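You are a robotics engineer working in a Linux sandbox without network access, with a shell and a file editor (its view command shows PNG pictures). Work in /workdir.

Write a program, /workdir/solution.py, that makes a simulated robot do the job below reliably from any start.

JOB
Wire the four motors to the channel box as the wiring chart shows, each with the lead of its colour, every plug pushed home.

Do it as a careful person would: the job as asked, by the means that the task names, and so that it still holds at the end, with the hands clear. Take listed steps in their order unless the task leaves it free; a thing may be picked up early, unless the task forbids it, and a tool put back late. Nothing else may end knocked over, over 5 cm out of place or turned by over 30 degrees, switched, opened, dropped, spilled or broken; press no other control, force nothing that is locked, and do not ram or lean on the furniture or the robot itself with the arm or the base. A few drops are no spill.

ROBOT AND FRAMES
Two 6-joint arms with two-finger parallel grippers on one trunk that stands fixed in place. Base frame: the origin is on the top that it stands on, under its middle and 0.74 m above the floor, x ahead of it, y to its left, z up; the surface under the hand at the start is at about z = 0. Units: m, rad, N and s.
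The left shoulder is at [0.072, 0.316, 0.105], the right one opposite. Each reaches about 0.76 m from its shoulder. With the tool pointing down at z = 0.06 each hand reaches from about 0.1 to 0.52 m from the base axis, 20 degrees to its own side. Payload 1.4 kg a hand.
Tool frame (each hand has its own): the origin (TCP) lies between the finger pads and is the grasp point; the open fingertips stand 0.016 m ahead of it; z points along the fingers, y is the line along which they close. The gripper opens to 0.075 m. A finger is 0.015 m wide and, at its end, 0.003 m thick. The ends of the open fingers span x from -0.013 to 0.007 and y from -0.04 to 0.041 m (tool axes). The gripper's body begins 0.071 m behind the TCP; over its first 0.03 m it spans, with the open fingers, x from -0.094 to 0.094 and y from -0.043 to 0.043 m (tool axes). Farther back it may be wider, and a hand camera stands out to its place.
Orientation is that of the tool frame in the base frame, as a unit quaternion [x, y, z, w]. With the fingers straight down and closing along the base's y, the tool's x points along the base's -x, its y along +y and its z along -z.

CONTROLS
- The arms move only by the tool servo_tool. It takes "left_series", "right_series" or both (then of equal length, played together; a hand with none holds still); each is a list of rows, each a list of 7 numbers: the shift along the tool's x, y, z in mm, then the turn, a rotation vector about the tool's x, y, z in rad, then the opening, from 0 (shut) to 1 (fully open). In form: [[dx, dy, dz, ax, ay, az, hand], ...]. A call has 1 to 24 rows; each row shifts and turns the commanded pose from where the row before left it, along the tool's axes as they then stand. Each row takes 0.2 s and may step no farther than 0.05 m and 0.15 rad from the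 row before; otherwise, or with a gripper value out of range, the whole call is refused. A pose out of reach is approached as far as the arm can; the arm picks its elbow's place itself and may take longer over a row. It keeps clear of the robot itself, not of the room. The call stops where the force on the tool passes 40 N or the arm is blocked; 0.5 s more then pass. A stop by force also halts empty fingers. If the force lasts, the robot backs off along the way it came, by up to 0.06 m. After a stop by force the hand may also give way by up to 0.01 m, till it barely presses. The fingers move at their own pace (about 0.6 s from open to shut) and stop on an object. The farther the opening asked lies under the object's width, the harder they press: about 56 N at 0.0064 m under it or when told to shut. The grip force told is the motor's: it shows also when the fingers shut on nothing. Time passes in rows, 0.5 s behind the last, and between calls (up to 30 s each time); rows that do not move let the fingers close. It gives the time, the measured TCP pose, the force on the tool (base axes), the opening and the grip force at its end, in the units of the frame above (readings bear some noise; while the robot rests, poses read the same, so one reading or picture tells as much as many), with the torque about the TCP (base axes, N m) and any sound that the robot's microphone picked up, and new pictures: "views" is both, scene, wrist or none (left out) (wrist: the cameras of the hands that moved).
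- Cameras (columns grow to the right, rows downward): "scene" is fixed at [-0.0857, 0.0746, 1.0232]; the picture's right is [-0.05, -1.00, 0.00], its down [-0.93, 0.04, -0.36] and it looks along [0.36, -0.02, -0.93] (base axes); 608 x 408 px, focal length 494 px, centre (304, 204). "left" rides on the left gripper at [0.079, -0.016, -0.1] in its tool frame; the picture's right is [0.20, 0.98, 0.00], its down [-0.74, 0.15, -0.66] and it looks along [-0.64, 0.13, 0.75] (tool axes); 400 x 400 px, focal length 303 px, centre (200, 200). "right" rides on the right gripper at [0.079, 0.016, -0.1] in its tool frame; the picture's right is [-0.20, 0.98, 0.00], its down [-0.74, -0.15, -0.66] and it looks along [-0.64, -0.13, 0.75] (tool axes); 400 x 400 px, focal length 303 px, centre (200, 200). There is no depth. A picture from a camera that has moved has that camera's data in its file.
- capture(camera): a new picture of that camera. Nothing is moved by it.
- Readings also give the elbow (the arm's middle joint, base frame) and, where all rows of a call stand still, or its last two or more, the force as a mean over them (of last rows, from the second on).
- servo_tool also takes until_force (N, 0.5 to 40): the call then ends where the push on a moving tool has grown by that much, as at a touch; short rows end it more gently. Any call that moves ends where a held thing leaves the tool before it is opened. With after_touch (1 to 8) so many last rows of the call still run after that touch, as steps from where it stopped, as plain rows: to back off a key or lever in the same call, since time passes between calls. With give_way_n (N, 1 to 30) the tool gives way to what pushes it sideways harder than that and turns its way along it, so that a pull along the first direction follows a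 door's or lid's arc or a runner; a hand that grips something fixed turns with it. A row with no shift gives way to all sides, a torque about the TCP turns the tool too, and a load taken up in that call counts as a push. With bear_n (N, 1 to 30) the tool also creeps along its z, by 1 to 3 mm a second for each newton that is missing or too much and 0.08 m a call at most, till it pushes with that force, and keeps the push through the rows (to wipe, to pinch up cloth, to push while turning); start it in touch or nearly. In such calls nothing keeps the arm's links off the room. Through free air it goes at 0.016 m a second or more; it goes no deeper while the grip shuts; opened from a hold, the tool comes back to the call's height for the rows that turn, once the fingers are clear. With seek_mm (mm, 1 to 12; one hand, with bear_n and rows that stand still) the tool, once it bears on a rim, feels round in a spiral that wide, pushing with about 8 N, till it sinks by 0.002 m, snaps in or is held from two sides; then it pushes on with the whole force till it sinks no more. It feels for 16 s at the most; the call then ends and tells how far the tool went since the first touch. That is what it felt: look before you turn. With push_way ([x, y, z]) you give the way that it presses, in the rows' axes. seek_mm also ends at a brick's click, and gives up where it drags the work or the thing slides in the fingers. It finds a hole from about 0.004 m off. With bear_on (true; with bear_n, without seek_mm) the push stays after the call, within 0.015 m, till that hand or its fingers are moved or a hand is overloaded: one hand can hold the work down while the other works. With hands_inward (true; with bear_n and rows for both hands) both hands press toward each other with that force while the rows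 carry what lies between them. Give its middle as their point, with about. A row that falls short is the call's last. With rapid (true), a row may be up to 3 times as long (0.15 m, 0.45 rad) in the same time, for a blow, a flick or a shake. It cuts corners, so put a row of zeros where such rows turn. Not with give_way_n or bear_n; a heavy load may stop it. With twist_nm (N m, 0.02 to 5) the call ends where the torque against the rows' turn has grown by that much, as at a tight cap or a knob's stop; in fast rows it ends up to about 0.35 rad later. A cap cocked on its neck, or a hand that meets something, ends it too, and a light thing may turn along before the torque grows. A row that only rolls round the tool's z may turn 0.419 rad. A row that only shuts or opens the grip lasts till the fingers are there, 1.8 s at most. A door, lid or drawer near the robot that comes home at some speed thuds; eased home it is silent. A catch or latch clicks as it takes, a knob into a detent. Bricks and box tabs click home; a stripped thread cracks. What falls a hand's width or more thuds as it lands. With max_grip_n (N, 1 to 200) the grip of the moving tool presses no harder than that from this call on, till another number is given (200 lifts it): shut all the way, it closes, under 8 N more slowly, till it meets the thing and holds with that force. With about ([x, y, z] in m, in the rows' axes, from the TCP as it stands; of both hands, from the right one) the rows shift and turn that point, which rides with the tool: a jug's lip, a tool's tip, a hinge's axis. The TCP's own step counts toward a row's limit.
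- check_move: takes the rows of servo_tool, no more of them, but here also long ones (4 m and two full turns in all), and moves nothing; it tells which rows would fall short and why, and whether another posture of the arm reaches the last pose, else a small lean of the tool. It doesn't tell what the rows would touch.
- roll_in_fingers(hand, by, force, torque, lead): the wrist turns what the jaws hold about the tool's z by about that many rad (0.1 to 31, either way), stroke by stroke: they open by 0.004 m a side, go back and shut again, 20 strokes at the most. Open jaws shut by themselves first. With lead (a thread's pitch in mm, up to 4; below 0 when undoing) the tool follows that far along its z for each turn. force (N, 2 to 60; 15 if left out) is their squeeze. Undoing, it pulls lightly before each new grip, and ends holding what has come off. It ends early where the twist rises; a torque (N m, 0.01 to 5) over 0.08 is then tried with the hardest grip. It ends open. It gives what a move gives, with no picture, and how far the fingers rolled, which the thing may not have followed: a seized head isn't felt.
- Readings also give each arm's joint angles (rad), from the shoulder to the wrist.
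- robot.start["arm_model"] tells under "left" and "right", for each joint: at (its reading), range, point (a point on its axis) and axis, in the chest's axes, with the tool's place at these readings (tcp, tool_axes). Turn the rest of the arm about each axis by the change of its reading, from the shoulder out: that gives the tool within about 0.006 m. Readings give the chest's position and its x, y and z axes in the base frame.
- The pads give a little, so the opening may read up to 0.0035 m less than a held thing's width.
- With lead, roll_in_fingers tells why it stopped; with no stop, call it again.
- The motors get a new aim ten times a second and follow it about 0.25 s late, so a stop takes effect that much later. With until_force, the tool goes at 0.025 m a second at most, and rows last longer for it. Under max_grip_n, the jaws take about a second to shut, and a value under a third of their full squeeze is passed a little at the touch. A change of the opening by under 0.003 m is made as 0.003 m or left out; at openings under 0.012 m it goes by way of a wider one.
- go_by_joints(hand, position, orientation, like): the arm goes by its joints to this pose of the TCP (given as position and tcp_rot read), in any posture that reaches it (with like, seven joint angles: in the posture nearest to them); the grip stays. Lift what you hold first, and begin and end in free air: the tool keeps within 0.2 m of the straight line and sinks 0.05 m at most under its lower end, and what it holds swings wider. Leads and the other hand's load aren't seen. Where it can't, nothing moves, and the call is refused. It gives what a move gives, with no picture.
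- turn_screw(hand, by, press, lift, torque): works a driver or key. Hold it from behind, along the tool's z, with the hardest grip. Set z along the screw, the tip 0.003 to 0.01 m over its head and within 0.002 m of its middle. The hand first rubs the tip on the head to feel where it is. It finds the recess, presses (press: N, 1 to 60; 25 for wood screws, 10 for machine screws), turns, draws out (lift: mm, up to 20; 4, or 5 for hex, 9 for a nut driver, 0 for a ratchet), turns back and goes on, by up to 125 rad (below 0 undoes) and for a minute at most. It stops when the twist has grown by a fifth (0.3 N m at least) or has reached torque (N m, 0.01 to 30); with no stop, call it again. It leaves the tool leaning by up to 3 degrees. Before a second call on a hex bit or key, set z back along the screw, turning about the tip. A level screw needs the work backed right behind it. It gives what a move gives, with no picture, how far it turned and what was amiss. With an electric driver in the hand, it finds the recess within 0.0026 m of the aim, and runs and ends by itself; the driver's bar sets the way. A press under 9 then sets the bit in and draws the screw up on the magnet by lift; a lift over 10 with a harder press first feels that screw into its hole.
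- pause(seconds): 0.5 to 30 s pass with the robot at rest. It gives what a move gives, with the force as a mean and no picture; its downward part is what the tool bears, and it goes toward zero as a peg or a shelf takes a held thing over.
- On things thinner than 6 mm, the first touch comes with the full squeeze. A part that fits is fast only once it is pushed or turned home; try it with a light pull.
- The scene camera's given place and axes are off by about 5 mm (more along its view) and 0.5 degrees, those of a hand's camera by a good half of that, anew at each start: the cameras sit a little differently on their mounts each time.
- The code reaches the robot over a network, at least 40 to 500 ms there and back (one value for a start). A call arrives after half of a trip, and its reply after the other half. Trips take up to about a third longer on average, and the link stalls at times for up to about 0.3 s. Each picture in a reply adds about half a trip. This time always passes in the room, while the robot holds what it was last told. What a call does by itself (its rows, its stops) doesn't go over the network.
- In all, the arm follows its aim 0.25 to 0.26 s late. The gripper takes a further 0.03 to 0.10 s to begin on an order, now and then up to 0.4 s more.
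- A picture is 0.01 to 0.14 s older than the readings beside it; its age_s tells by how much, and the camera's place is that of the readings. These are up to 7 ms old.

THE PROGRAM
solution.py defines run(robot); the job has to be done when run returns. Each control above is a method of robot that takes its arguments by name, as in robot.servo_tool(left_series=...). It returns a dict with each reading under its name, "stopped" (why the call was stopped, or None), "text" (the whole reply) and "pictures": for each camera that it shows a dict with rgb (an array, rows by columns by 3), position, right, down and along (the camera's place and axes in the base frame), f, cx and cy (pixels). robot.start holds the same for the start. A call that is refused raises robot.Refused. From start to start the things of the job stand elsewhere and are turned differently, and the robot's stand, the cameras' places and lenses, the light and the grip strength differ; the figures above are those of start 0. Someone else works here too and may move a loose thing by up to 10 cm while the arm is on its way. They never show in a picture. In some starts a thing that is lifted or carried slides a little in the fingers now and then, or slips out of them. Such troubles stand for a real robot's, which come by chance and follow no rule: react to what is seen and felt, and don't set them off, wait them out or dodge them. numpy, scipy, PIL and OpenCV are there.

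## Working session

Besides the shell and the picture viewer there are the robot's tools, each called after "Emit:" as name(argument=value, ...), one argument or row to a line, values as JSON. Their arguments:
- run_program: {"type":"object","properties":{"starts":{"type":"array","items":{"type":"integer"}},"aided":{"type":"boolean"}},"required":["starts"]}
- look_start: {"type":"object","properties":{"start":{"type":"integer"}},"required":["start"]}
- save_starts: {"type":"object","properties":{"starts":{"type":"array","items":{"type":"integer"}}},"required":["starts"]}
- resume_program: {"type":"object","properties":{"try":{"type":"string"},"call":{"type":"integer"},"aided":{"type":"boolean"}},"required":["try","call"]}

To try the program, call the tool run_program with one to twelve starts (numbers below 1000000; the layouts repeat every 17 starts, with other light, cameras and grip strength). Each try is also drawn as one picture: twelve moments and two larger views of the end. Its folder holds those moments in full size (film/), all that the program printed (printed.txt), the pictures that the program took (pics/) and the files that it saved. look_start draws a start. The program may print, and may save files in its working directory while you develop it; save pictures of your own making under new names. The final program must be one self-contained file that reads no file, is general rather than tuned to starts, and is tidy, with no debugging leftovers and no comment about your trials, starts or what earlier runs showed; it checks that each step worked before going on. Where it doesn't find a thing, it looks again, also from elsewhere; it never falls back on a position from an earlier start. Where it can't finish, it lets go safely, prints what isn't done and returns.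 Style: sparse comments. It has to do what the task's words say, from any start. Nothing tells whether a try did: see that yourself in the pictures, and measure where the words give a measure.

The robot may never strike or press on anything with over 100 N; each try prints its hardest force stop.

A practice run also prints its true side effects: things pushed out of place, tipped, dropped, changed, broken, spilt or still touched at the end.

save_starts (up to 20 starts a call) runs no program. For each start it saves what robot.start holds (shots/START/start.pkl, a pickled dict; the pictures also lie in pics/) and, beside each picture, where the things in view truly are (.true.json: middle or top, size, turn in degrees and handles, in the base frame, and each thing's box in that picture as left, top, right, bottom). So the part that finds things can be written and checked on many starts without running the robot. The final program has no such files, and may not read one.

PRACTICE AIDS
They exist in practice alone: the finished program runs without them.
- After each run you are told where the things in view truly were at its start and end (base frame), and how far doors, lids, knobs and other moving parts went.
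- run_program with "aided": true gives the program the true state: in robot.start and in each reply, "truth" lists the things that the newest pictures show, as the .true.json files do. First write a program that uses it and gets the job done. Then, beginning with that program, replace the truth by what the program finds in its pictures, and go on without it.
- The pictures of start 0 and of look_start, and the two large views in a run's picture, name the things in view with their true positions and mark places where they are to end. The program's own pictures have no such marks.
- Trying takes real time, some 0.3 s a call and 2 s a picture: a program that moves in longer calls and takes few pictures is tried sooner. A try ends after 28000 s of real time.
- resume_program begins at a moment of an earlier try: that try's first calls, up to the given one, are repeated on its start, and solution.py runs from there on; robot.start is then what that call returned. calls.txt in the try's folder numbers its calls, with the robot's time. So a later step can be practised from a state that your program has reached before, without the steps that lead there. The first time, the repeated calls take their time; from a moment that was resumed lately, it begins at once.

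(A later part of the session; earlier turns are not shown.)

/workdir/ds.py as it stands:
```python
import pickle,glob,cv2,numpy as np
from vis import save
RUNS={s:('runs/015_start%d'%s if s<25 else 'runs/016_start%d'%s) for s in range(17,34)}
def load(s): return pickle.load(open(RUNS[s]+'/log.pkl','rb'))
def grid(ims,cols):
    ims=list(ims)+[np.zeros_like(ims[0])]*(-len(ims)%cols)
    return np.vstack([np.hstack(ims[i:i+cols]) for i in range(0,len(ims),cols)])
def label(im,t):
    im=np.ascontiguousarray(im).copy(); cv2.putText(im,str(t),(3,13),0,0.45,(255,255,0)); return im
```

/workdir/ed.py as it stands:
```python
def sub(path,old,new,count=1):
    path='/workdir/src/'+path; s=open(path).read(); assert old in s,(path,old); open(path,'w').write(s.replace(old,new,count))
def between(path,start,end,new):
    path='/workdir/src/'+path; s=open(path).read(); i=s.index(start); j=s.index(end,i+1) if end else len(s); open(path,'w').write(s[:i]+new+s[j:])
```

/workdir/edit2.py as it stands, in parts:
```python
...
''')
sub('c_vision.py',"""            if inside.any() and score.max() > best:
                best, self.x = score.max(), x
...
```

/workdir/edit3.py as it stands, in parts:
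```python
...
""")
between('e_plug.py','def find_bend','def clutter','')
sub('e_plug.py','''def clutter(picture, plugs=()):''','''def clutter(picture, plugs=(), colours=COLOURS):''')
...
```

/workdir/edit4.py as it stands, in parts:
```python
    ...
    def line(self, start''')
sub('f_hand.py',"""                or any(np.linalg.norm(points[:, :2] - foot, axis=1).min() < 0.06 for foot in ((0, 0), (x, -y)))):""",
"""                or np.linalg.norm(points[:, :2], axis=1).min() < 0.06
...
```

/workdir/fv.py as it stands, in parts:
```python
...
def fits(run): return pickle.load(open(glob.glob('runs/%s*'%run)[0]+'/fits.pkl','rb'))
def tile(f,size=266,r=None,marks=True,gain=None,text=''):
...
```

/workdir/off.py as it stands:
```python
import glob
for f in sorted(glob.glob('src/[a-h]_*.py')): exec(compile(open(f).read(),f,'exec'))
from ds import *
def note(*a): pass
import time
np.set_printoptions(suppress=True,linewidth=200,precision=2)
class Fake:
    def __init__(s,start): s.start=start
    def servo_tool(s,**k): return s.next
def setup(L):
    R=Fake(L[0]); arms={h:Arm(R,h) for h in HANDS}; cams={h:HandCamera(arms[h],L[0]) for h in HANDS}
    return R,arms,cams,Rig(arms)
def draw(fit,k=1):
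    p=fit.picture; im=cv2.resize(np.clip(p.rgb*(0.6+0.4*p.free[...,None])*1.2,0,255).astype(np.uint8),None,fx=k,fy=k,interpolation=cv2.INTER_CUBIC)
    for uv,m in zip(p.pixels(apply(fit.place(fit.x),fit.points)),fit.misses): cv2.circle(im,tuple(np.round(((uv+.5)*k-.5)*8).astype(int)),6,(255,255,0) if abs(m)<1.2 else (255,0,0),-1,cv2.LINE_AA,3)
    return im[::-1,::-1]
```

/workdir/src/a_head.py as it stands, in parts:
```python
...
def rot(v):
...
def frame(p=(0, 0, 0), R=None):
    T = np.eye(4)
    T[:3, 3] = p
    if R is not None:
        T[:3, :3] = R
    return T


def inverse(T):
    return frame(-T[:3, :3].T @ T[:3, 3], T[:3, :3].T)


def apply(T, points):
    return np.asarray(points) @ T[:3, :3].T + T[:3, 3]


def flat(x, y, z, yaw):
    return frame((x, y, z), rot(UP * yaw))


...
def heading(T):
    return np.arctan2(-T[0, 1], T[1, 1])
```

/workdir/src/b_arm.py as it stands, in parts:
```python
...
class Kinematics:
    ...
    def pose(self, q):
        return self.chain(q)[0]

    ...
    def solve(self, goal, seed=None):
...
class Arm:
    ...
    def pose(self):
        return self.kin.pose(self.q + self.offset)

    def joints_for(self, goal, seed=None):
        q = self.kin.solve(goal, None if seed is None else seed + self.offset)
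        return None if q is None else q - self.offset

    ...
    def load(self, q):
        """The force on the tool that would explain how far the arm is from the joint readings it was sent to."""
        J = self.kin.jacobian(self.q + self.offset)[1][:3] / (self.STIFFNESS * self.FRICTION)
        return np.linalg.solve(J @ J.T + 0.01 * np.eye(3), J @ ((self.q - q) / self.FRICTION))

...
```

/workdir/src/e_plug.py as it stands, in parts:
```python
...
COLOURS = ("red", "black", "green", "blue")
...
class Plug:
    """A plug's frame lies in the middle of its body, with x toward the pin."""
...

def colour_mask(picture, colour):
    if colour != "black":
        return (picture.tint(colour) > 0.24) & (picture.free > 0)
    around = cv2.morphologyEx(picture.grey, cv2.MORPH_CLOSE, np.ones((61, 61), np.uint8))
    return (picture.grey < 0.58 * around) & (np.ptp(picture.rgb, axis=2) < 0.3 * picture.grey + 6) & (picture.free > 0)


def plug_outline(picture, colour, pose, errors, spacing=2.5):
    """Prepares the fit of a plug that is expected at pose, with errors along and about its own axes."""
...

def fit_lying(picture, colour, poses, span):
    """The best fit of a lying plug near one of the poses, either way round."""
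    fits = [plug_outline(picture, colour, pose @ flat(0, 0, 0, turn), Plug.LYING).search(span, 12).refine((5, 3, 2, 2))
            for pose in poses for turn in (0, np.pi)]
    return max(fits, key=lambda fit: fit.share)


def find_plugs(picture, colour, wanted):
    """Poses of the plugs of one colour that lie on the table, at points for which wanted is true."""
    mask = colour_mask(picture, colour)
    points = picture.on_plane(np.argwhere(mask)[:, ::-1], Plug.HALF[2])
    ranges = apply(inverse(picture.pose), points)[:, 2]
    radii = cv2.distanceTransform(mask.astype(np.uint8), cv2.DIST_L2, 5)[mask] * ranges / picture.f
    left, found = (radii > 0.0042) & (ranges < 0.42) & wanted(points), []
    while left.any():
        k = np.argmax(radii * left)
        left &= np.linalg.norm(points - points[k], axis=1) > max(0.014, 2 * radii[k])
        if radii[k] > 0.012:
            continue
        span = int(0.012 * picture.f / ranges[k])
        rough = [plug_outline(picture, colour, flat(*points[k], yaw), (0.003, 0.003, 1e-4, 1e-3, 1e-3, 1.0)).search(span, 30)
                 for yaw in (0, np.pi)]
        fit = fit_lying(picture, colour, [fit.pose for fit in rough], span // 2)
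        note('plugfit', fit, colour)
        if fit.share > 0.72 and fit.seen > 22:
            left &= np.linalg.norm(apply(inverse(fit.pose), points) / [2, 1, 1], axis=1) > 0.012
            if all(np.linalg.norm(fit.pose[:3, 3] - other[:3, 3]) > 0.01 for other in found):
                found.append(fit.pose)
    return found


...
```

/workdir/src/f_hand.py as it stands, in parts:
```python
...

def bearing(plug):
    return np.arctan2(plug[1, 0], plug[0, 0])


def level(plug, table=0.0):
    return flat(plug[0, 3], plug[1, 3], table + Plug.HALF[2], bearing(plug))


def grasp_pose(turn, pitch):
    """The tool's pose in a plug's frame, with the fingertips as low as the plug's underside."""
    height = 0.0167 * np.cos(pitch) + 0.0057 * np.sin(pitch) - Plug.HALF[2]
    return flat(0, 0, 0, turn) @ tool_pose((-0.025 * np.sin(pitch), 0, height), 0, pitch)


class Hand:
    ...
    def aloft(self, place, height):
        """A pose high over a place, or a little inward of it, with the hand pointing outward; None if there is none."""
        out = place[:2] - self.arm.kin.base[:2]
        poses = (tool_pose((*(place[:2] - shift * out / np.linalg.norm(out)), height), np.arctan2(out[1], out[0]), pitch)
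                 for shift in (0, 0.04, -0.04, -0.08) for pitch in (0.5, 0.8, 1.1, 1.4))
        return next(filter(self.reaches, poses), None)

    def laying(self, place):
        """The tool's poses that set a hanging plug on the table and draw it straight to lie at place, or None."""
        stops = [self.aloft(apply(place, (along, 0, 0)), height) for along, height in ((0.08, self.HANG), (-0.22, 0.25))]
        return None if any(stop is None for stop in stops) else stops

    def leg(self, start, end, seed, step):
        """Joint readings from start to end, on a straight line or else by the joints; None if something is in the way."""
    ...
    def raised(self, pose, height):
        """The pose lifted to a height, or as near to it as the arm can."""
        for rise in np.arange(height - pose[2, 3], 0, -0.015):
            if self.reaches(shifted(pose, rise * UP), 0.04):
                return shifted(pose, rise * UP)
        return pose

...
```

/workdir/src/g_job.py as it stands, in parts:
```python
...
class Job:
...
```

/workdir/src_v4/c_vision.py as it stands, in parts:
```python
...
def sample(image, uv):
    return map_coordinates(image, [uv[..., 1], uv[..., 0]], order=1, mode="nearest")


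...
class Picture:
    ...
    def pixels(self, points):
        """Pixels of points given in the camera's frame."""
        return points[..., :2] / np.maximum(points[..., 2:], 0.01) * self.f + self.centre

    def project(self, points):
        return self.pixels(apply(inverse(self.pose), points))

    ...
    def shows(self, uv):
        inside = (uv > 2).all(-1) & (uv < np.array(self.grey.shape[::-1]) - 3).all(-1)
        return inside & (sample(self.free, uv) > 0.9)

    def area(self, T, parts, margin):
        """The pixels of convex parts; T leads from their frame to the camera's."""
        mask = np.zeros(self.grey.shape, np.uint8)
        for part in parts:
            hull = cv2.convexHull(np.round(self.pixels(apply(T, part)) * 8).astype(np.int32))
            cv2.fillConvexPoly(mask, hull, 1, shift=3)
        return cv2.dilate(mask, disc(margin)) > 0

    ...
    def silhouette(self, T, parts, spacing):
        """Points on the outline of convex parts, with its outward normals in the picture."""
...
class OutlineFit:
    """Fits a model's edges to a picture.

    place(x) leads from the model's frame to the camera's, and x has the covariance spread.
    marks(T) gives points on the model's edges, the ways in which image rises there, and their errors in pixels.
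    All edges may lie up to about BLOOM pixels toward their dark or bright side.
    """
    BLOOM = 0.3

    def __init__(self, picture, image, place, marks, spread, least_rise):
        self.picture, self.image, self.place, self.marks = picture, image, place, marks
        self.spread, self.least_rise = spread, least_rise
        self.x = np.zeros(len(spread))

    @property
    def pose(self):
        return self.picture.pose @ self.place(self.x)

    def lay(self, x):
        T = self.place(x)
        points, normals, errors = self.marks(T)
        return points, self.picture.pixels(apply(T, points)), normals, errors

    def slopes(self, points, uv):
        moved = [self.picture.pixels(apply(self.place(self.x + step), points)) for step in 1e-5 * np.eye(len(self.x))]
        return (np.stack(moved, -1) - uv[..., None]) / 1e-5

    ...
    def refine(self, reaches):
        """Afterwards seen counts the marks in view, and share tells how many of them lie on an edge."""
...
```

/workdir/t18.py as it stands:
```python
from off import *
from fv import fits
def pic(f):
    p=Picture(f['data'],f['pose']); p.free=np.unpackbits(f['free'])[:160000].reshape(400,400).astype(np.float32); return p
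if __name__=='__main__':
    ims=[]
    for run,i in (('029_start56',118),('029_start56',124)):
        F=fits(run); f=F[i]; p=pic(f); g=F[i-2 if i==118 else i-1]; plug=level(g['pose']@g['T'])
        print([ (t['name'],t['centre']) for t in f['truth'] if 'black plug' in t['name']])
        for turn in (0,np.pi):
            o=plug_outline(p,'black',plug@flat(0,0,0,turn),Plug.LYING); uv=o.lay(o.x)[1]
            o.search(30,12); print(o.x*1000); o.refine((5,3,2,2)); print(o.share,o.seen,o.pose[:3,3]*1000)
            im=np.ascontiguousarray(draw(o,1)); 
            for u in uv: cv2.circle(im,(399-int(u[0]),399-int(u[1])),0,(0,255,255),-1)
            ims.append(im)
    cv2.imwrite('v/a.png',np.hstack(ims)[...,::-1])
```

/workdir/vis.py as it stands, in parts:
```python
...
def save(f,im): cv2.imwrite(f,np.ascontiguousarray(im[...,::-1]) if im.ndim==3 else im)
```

```bash
cd /workdir && cp -r src src_v5 && cat > edit5.py <<'E'
from ed import *
sub('c_vision.py','''    marks(T) gives points on the model's edges, the ways in which image rises there, and their errors in pixels.
    All edges may lie up to about BLOOM pixels toward their dark or bright side.
    """
    BLOOM = 0.3

    def __init__(self, picture, image, place, marks, spread, least_rise):
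        self.picture, self.image, self.place, self.marks = picture, image, place, marks
        self.spread, self.least_rise = spread, least_rise
''','''    marks(T) gives points on the model's edges, the ways in which image rises there, and their errors in pixels.
    An edge that falls instead counts by the share fall. All may lie about BLOOM pixels toward their dark or bright side.
    """
    BLOOM = 0.3

    def __init__(self, picture, image, place, marks, spread, least_rise, fall=lambda points: -np.ones(len(points))):
        self.picture, self.image, self.place, self.marks = picture, image, place, marks
        self.spread, self.least_rise, self.fall = spread, least_rise, fall
''')
E
cat > t24.py <<'E'
from t18 import *
import pickle,sys
D=[f for f in pickle.load(open('B.pkl','rb')) if f['tag']=='aim']
class Glossy(OutlineFit):
    FALL=0.6
    def search(self, span, trials):
        smooth = cv2.GaussianBlur(self.image, (0, 0), 1.5)
        gy, gx = np.gradient(smooth)
        rises = [np.pad(np.clip((gx * np.cos(a) + gy * np.sin(a)) / self.least_rise, -1, 1) * self.picture.free, span) for a in np.arange(12) * np.pi / 6]
        random, best, size = np.random.default_rng(0), -np.inf, 2 * span + 1
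        for trial in range(trials):
            x = random.multivariate_normal(np.zeros(len(self.x)), self.spread) * (trial > 0)
            if trial > 0.6 * trials: x = 0.95 * self.x + 0.3 * x
            points, uv, normals, err = self.lay(x)
            inside = (uv > 0).all(1) & (uv < np.array(self.image.shape[::-1]) - 1).all(1)
            ways = np.round(np.arctan2(normals[:, 1], normals[:, 0]) * 6 / np.pi).astype(int) % 12
            score = np.zeros((size, size), np.float32)
            for (u, v), way, e in zip(np.round(uv[inside]).astype(int), ways[inside],err[inside]):
                r=rises[way][v:v + size, u:u + size]
                score += np.abs(r) if e==0.9 else np.maximum(r,-self.SF*r)
            if inside.any() and score.max() / len(uv) > best:
                best, self.x = score.max() / len(uv), x
                found = points[inside], uv[inside], np.array(np.unravel_index(score.argmax(), score.shape)[::-1]) - span
        if best > -np.inf:
            for _ in range(3):
                uv = self.picture.pixels(apply(self.place(self.x), found[0]))
                J = self.slopes(found[0], uv).reshape(-1, len(self.x))
                weight = np.linalg.inv(self.spread) * len(uv)
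                miss = (found[1] + found[2] - uv).ravel()
                self.x = self.x + np.linalg.solve(J.T @ J + weight, J.T @ miss - weight @ self.x)
        self.score=best
        return self
    def edges(self, uv, normals, reach):
        steps = np.arange(-reach - 2, reach + 2.01, 0.25)
        line = uv[:, None] + normals[:, None] * steps[:, None]
        values, clear = sample(self.image, line), self.picture.shows(line)
        rise, steps = (values[:, 8:] - values[:, :-8]) * (clear[:, 8:] & clear[:, :-8]), steps[4:-4]
        rise=np.maximum(rise,-self.FALL*rise)
        peak = (rise * (1 - 0.3 * (steps / reach) ** 2) * (abs(steps) <= reach)).argmax(1)
        top = rise[np.arange(len(uv)), peak]
        weight = np.maximum(rise - 0.6 * top[:, None], 0) * (abs(steps - steps[peak, None]) <= 2)
        return (weight * steps).sum(1) / (weight.sum(1) + 1e-9), top > self.least_rise*self.LR
def creases(picture,T,spacing):
    eye=inverse(T)[:3,3]; side=np.sign(eye); seen=abs(eye)>Plug.HALF+0.1*np.linalg.norm(eye); P=[];N=[]
    for k in range(3):
        if np.delete(seen,k).all():
            ends=np.tile(side*(Plug.HALF-0.0004),(2,1)); ends[:,k]=np.array([-1,1])*(Plug.HALF[k]-0.0012)
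            along=np.diff(picture.pixels(apply(T,ends)),axis=0)[0]; L=np.linalg.norm(along); n=int(L/spacing)+1
            P+=list(np.linspace(*ends,n)); N+=[np.array([along[1],-along[0]])/L]*n
    return np.reshape(P,(-1,3)),np.reshape(N,(-1,2))
def outline(picture,pose,errors,cre=True,spacing=2.5):
    def marks(T):
        points, normals = picture.silhouette(T, Plug.PARTS, spacing)
        firm = points[:, 0] > -0.035
        a=points[firm], -normals[firm], np.where(points[firm, 0] < -0.024, 2.5, 0.6)
        if not cre: return a
        p,n=creases(picture,T,spacing)
        return np.r_[a[0],p],np.r_[a[1],n],np.r_[a[2],np.full(len(p),0.9)]
    image = -4 * np.log(picture.rgb.max(2) + 5); expected = inverse(picture.pose) @ pose
    return Glossy(picture, image, lambda x: expected @ frame(x[:3], rot(x[3:])), marks, np.diag(errors) ** 2, 0.45)
def show(fits,labels,n=10,r=42):
    ims=[]
    for fit,l in zip(fits,labels):
        f=dict(data=fit.picture.d,uv=fit.picture.pixels(apply(fit.place(fit.x),fit.points)),misses=fit.misses,call=0,tag='',share=fit.share)
        import fv
        rgb=f['data']['rgb']; uv=f['uv']; size=1600//n
        c=np.clip(fit.picture.pixels(fit.place(0*fit.x)[:3,3]).astype(int),0,399)
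        im=np.pad(rgb,((r,r),(r,r),(0,0)))[c[1]:c[1]+2*r,c[0]:c[0]+2*r]; k=size/(2*r)
        im=cv2.resize(im,(size,size),interpolation=cv2.INTER_CUBIC); im=(255*(im/max(np.percentile(im,99),60)).clip(0,1)**0.7).astype(np.uint8)
        for p,m in zip(uv,f['misses']): cv2.circle(im,tuple(np.round(((p-c+r+.5)*k-.5)*8).astype(int).tolist()),6,(255,255,0) if abs(m)<1.0 else (255,0,0),-1,cv2.LINE_AA,3)
        im=np.ascontiguousarray(im[::-1,::-1]); cv2.putText(im,'%s %.2f'%(l,fit.share),(3,12),0,0.42,(0,0,255),1); ims.append(im)
    while len(ims)%n: ims.append(ims[0]*0)
    cv2.imwrite('v/a.png',np.vstack([np.hstack(ims[i:i+n]) for i in range(0,len(ims),n)])[...,::-1])
if __name__=='__main__':
    Glossy.SF=0.3; Glossy.LR=0.7
    out=[];lab=[]; t=time.time()
    for k,f in enumerate(D):
        if f['share']>0.72: continue
        p=pic(f); p.d=f['data']; T0=f['pose']@f['T0']
        fs=[outline(p,T0@frame(R=rot([roll,0,0]))@frame((0,0,0)),(0.004,0.004,0.002,0.15,0.07,0.15)).search(14,12).refine((5,3,2,2)) for roll in (0,0.4,-0.4,0.785)]
        fit=max(fs,key=lambda f:f.share+0.03*(f is fs[0])); out.append(fit); lab.append('%d %.2f r%d'%(k,f['share'],fs.index(fit)))
    print(len(out),time.time()-t); show(out[:50],lab)
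E
python t24.py
```

```text
43 15.292493343353271
```

View /workdir/v/a.png

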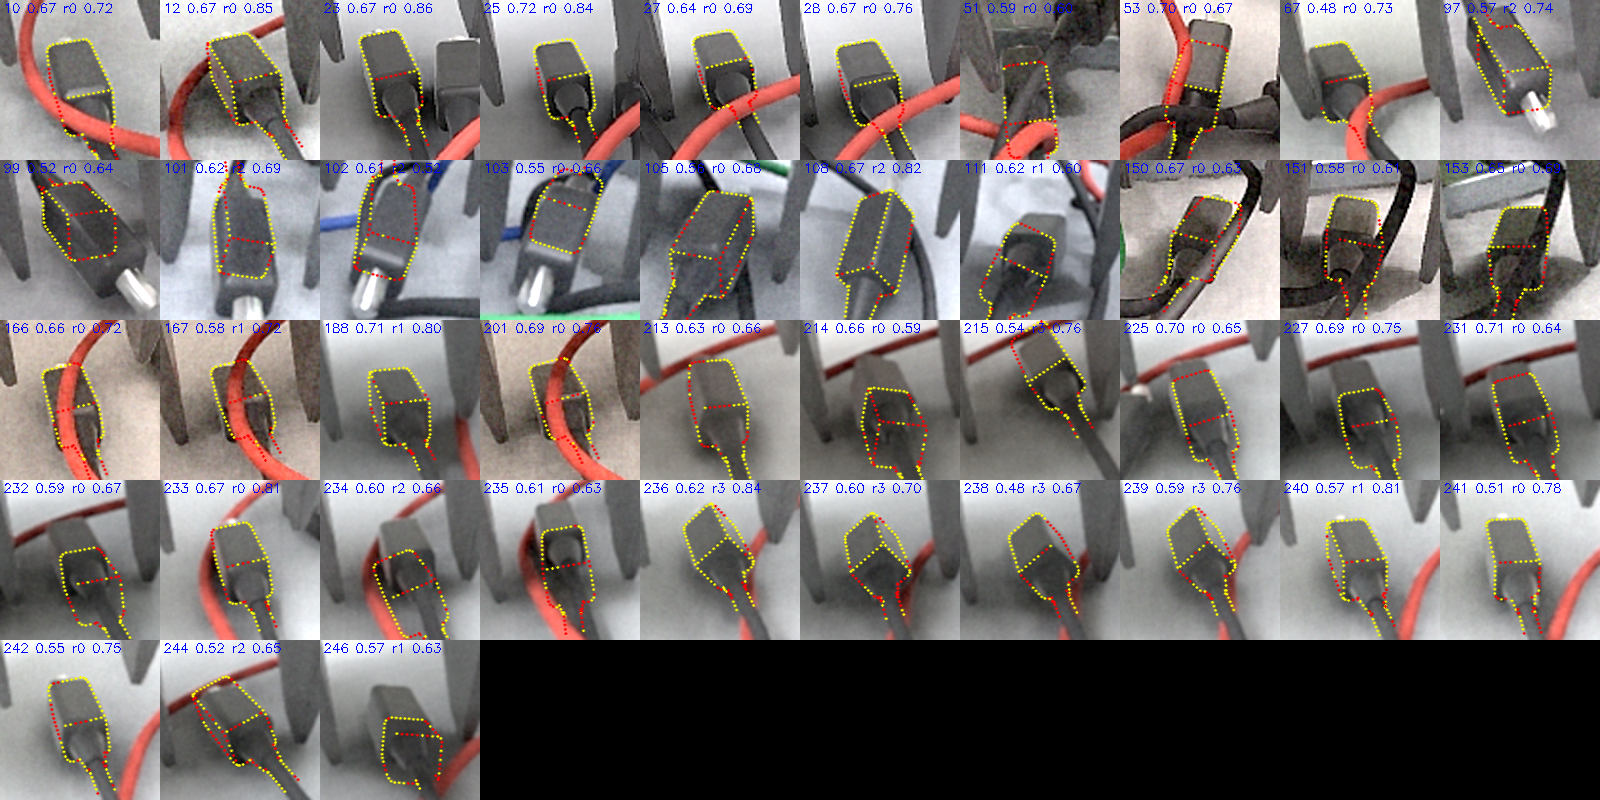

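```bash
cd /workdir && cat > t25.py <<'E'
import glob,re,numpy as np
np.set_printoptions(suppress=True,precision=1,linewidth=200)
S={1:[],2:[],3:[]}; H=[]
for d in sorted(glob.glob('runs/03[0-3]*')+glob.glob('runs/02[89]*')):
    st=0; ok=False
    for l in open(d+'/out.txt'):
        w=l.split()
        if len(w)<3: continue
        if w[2]=='plugfit': st=0; ok=float(w[5])>0.8
        if w[2]=='aim':
            st+=1; sh=float(w[5]); v=[float(x) for x in re.findall(r'-?\d+\.\d*',l.split(' x ')[1])[:6]]
            if ok and sh>0.8: S[min(st,3)].append(v)
            ok=sh>0.8
        if w[2]=='haul' and d.startswith('runs/033'):
            v=re.findall(r'\[([^\]]*)\]',l); H.append((np.linalg.norm([float(x) for x in v[1].split()]),d[-2:],w[0],v[0],v[1]))
for k,v in S.items():
    v=np.array(v); print(k,len(v),'mean',v.mean(0),'sd',v.std(0),'98%',np.percentile(abs(v),98,axis=0),'max',abs(v).max(0))
print(np.percentile([h[0] for h in H],[50,90,99,99.5,100]),len(H))
for h in sorted(H,reverse=True)[:12]: print(h)
E
python t25.py; sed -n 1,30p t21.py | head -30; grep -n "LAG 178" runs/033_start22/replies.txt; grep " wiring " runs/033_start22/out.txt
```

```text
1 221 mean [-0.7  0.  -0.4 -0.4 -1.1 -0. ] sd [1.5 0.7 0.6 3.3 1.7 0.4] 98% [4.3 2.1 2.  7.  5.  1. ] max [ 5.4  3.2  3.4 17.2 10.8  2.6]
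2 206 mean [-1.6 -0.3 -0.3 -0.2 -0.7 -0.1] sd [2.  1.  0.6 3.2 1.8 0.8] 98% [5.3 2.9 1.  8.1 4.4 1.2] max [14.3  3.5  6.7 18.2 15.9  9.1]
3 40 mean [ 0.7 -0.1 -0.3 -0.  -0.5  0.1] sd [2.5 1.8 0.2 4.9 0.9 1.1] 98% [ 7.2  6.4  0.5 14.4  2.2  3.6] max [11.7  6.7  0.6 17.   2.4  3.7]
[ 1.   2.   3.1  3.6 14. ] 1253
(np.float64(13.952060779684125), '17', '171', '255.5 12.7 149.1', '6.4 4.1 -11.7')
(np.float64(7.54254598925323), '17', '170', '251.1 14.1 136.7', '4.8 2.8 -5.1')
(np.float64(4.935585071701227), '22', '381', '187.8 419.5 167.1', '1.0 2.0 -4.4')
(np.float64(4.69148164229596), '22', '382', '192.2 433.0 195.8', '0.6 2.2 -4.1')
(np.float64(3.844476557348217), '17', '169', '240.9 17.3 118.4', '2.5 2.3 -1.8')
(np.float64(3.744329045369811), '25', '394', '232.8 178.7 155.6', '-0.5 0.9 -3.6')
(np.float64(3.645545226711637), '22', '384', '205.2 456.4 247.5', '1.3 2.2 -2.6')
(np.float64(3.556683848755748), '22', '383', '199.7 443.5 220.0', '1.0 1.8 -2.9')
(np.float64(3.4423828956117015), '27', '40', '282.6 114.0 87.9', '0.5 2.2 -2.6')
(np.float64(3.2140317359976396), '25', '390', '238.7 183.9 64.6', '0.4 2.1 -2.4')
(np.float64(3.184336665618132), '22', '403', '312.4 306.9 280.3', '1.3 0.2 -2.9')
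(np.float64(3.176476034853718), '29', '138', '298.2 -32.0 140.7', '1.0 -0.3 -3.0')
from off import *
import pickle
S=pickle.load(open('shots/15/start.pkl','rb')); J=Job(Fake(S)); J.rig.known=True
h=J.hands[1]; print(h.arm.kin.limits.T)
for place in ((0.402,0.2),(0.397,0.175),(0.392,0.146),(0.346,0.133),(0.402,0.22)):
  J.rig.place=np.array([*place,0])
  for s in ('2','4'):
    o=[]
    for roll in (0,0.1,0.2,0.3,0.4):
        ps=[shifted(J.rig.pose@frame(J.rig.socket(s)-Plug.TIP-[g,0,0],rot([roll,0,0]))@h.GRASP,z*UP) for g,z in ((-0.009,0),(-0.009,0.035),(0.03,0.03))]
        o.append('%s%.2f'%('' if all(h.clear(p) for p in ps) else 'X',min(h.arm.kin.margin(h.arm.joints_for(p)) for p in ps)))
    print(place,s,o)
J.rig.place=np.array([0.4,0.1,0])
for z in (0.44,0.27):
  print('z',z)
  for x in (0.35,0.3,0.25,0.2,0.15):
    row=[]
    for y in np.arange(0.3,-0.45,-0.05):
        d=np.array([x,y])-h.arm.kin.base[:2]
        row.append(next(('%.1f'%p for p in (0.2,0.5,0.8,1.1,1.4,1.7) if h.reaches(tool_pose((x,y,z),np.arctan2(d[1],d[0]),p))),' - '))
    print(x,' '.join(row))
4078:LAG 178 left q [1.23, 0.37, 1.8, 1.07, 1.05, -1.79] lag [13.0, 29.0, 21.0, -22.0, -14.0, 5.0]
16 44 wiring {'red': ['2', 'WINCH'], 'black': ['4', 'RIGHT'], 'green': ['FAN', '3'], 'blue': ['LEFT', '1']} [0.341 0.136 0.020]
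```

```bash
cd /workdir && cat > t26.py <<'E'
from off import *
import pickle
S=pickle.load(open('shots/5/start.pkl','rb')); J=Job(Fake(S)); J.rig.known=True; J.rig.place=np.array([0.341,0.136,0.02])
h=J.hands[0]; a=h.arm; a.q=np.array([1.23, 0.37, 1.8, 1.07, 1.05, -1.79])
start=a.pose; place=flat(0.1115,0.0482,0,np.radians(119.4))
stops=[start,h.raised(start,0.12),h.aloft(start[:3,3],h.HANG),*h.laying(place)]
for s in stops: print(s[:3,3],np.degrees(heading(s)),a.joints_for(s),h.clear(s))
q=a.q
for s,e in zip(stops,stops[1:]):
    l=h.leg(s,e,q,0.03); ln=a.line(s,e,q,0.03); print(l is not None, ln is not None, ln and [int(h.clear(a.kin.pose(x))) for x in ln]); q=a.joints_for(e)
E
python t26.py
```

```text
[ 0.13 -0.03  0.02] -171.35345670608504 [ 1.23  0.37  1.8   1.07  1.05 -1.79] True
[ 0.13 -0.03  0.12] -171.35345670608504 [ 1.23  0.31  1.5   1.44  1.05 -1.79] True
[ 0.13 -0.03  0.43] -78.14852258683416 [ 1.36 -0.05  0.88  1.21  1.57 -0.  ] True
[0.08 0.04 0.43] -86.1898386075815 [ 1.5  -0.29  1.04  1.29  1.57 -0.  ] True
[ 0.22 -0.14  0.25] -70.22964372146366 [ 1.23  0.28  1.16  0.9   1.57 -0.  ] True
True True [1, 1, 1, 1]
True True [1, 1, 1, 1, 1, 1, 1, 1, 1, 1, 1, 1, 1, 1, 1, 1, 1, 1, 1]
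False True [0, 0, 1]
False True [0, 0, 0, 1, 1, 1, 1, 1, 1, 1]
```

```bash
cd /workdir && cat > t27.py <<'E'
from t18 import *
import glob,pickle
R=[]
for d in sorted(glob.glob('runs/03[0-3]*')+glob.glob('runs/029*')):
    try: F=pickle.load(open(d+'/fits.pkl','rb'))
    except Exception as e: continue
    rows=[]
    for i,f in enumerate(F):
        if f['tag']=='plugfit' and f['share']>0.6 and f['truth'] and f['pose'][2,3]>0.2 and len(f['uv'])>22:
            c=f['info'][0]; T=f['pose']@f['T']; p=pic(f)
            tr=[np.array(t['centre']) for t in f['truth'] if c+' plug' in t['name']]
            off=min([t[:2]-T[:2,3] for t in tr],key=np.linalg.norm) if tr else np.array([1.,1])
            body=p.area(f['T'],[Plug.BODY],0); m=colour_mask(p,c); oth=np.any([colour_mask(p,k) for k in COLOURS if k not in(c,'black')],0)
            ring=p.area(f['T'],Plug.PARTS,5)&~p.area(f['T'],Plug.PARTS,2)&(p.free>0)
            rows.append(dict(run=d[5:8]+'_'+d.split('start')[1],i=i,c=c,off=off,share=f['share'],shown=p.shows(p.pixels(apply(f['T'],Plug.BODY))).mean(),fill=m[body&(p.free>0)].mean(),ring=m[ring].mean(),f=f))
    if not rows: continue
    med=np.median([r['off'] for r in rows],0)
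    for r in rows: r['d']=np.linalg.norm(r['off']-med)
    R+=rows
print(len(R))
pickle.dump(R,open('B2.pkl','wb'))
for good in (1,0):
  for blk in (1,0):
    S=[r for r in R if (r['d']<0.015)==good and (r['c']=='black')==blk and r['share']>0.72]
    if S: print('good',good,'black',blk,len(S),*[(k,np.percentile([r[k] for r in S],[2,10,50,90,98])) for k in('share','shown','fill','ring')],sep='\n   ')
import fv
S=[r for r in R if r['d']>=0.015 and r['share']>0.72][:40]
save('v/a.png',grid([fv.tile(r['f'],159,45,text='%.1f %.1f'%(r['shown'],r['fill'])) for r in S],10))
E
python t27.py
```

```text
599
good
   1
   black
   1
   248
   ('share', array([0.74, 0.8 , 0.96, 1.  , 1.  ]))
   ('shown', array([0.54, 0.88, 1.  , 1.  , 1.  ]))
   ('fill', array([0.72, 0.89, 0.94, 0.98, 1.  ]))
   ('ring', array([0.02, 0.03, 0.1 , 0.28, 0.72]))
good
   1
   black
   0
   230
   ('share', array([0.83, 0.93, 1.  , 1.  , 1.  ]))
   ('shown', array([0.82, 1.  , 1.  , 1.  , 1.  ]))
   ('fill', array([0.75, 0.84, 0.95, 0.99, 1.  ]))
   ('ring', array([0.  , 0.03, 0.04, 0.05, 0.21]))
good
   0
   black
   1
   49
   ('share', array([0.72, 0.74, 0.81, 0.88, 0.92]))
   ('shown', array([0.29, 0.41, 0.75, 1.  , 1.  ]))
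   ('fill', array([0.38, 0.49, 0.95, 1.  , 1.  ]))
   ('ring', array([0.06, 0.08, 0.34, 0.65, 0.88]))
good
   0
   black
   0
   2
   ('share', array([0.97, 0.97, 0.97, 0.97, 0.97]))
   ('shown', array([1., 1., 1., 1., 1.]))
   ('fill', array([0.93, 0.94, 0.96, 0.99, 1.  ]))
   ('ring', array([0.04, 0.05, 0.14, 0.22, 0.24]))
```

View /workdir/v/a.png

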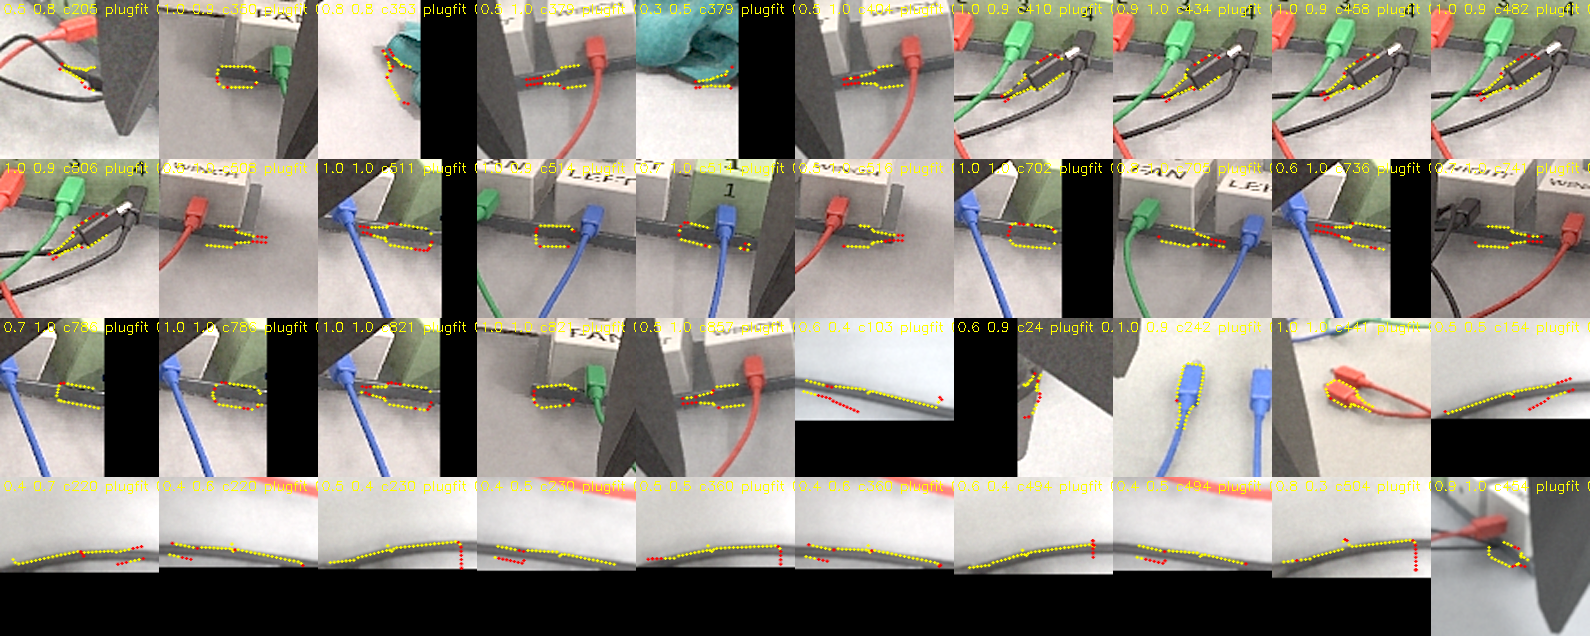

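```bash
cd /workdir && cat > edit5.py <<'E'
from ed import *
between('e_plug.py','def fit_lying(','def find_plugs(','''def fit_lying(picture, colour, poses, span):
    """The best fit of a lying plug near one of the poses, either way round; its cord may have rolled it."""
    fits = [(plug_outline(picture, colour, level(pose) @ flat(0, 0, 0, turn) @ frame(R=rot([roll, 0, 0])), Plug.LYING)
             .search(span, 12).refine((5, 3, 2, 2)), abs(roll))
            for pose in poses for turn in (0, np.pi) for roll in (0, 0.52, -0.52)]
    return max(fits, key=lambda entry: entry[0].share - 0.1 * entry[1])[0]


''')
sub('e_plug.py','''def colour_mask(''','''def bearing(plug):
    return np.arctan2(plug[1, 0], plug[0, 0])


def level(plug, table=0.0):
    return flat(plug[0, 3], plug[1, 3], table + Plug.HALF[2], bearing(plug))


def colour_mask(''')
between('f_hand.py','def bearing(plug)','def grasp_pose','')
sub('e_plug.py','''        if fit.share > 0.72 and fit.seen > 22:
''','''        in_view = picture.shows(picture.project(apply(fit.pose, Plug.BODY))).mean() > 0.8
        if fit.share > 0.72 and fit.seen > 22 and in_view and wanted(fit.pose[None, :3, 3])[0]:
''')
E
cat ed.py; python edit5.py; cat > t28.py <<'E'
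from t24 import *
def refit(picture,colour,plug,errors,span):
    near = plug_outline(picture, colour, plug, errors).search(span // 2, 12).refine((4, 3, 2, 2))
    far = fit_lying(picture, colour, [plug], span)
    return far if far.share > max(0.75, near.share + 0.12) else near
out=[];lab=[]
for run in ('033_start27','033_start22','029_start38','028_start45'):
    F=fits(run)
    for i,f in enumerate(F):
        if f['tag']=='plugfit' and f['info'][0]=='black' and f['pose'][2,3]<0.2:
            seq=[f]
            while F[i+len(seq)]['tag']=='aim' and len(seq)<3: seq.append(F[i+len(seq)])
            if min(g['share'] for g in seq)>0.72: continue
            plug=f['pose']@f['T0']
            for k,g in enumerate(seq):
                p=pic(g); p.d=g['data']
                if k==0: fit=refit(p,'black',plug,Plug.LYING,26)
                else:
                    if k==2: plug=plug.copy(); plug[2,3]=(g['pose']@g['T0'])[2,3]
                    fit=refit(p,'black',plug,(0.003,0.003,0.001,0.1,0.04,0.1),14)
                plug=fit.pose
                if k==len(seq)-1 or k==0: out.append(fit); lab.append('%s %d.%d %.2f'%(run[-2:],i,k,g['share']))
print(len(out)); show(out[:60],lab)
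E
time python t28.py
```

```text
def sub(path,old,new,count=1):
    path='/workdir/src/'+path; s=open(path).read(); assert old in s,(path,old); open(path,'w').write(s.replace(old,new,count))
def between(path,start,end,new):
    path='/workdir/src/'+path; s=open(path).read(); i=s.index(start); j=s.index(end,i+1) if end else len(s); open(path,'w').write(s[:i]+new+s[j:])
116
real	0m53.708s
user	0m47.041s
sys	0m6.685s
```

View /workdir/v/a.png

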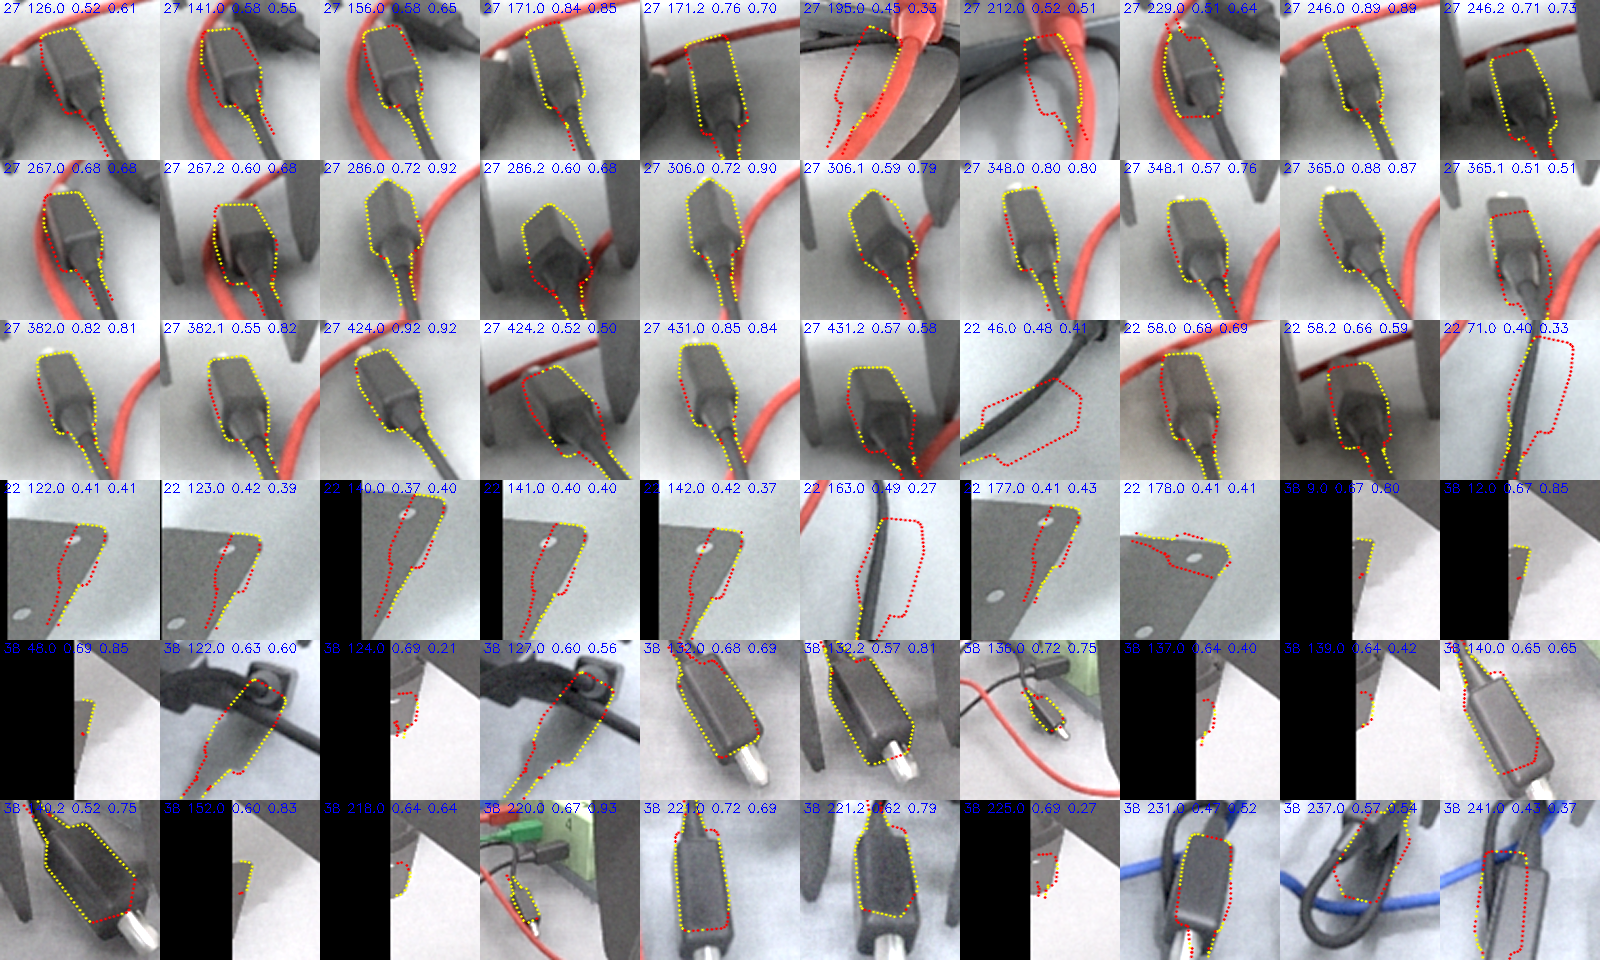

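```bash
cd /workdir && cat > t29.py <<'E'
from t18 import *
import pickle
D=[f for f in pickle.load(open('B.pkl','rb')) if f['share']>0.75 and f['tag']=='aim']
v=[]
for f in D:
    p=pic(f); body=p.area(f['T'],[Plug.BODY],0)&(p.free>0); v.append(colour_mask(p,'black')[body].mean())
print(len(v),np.percentile(v,[0,1,3,10,50,90]))
F=fits('033_start27')
for i in (126,141,171,173,195,212,229,248,269,426,433):
    f=F[i]; p=pic(f); body=p.area(f['T'],[Plug.BODY],0)&(p.free>0); print(i,'%.2f'%colour_mask(p,'black')[body].mean(),end='; ')
E
python t29.py
```

```text
204 [0.57 0.65 0.82 0.87 0.92 0.95]
126 0.99; 141 0.65; 171 0.96; 173 0.88; 195 0.61; 212 0.26; 229 0.77; 248 0.97; 269 0.89; 426 0.98; 433 0.98; 
```

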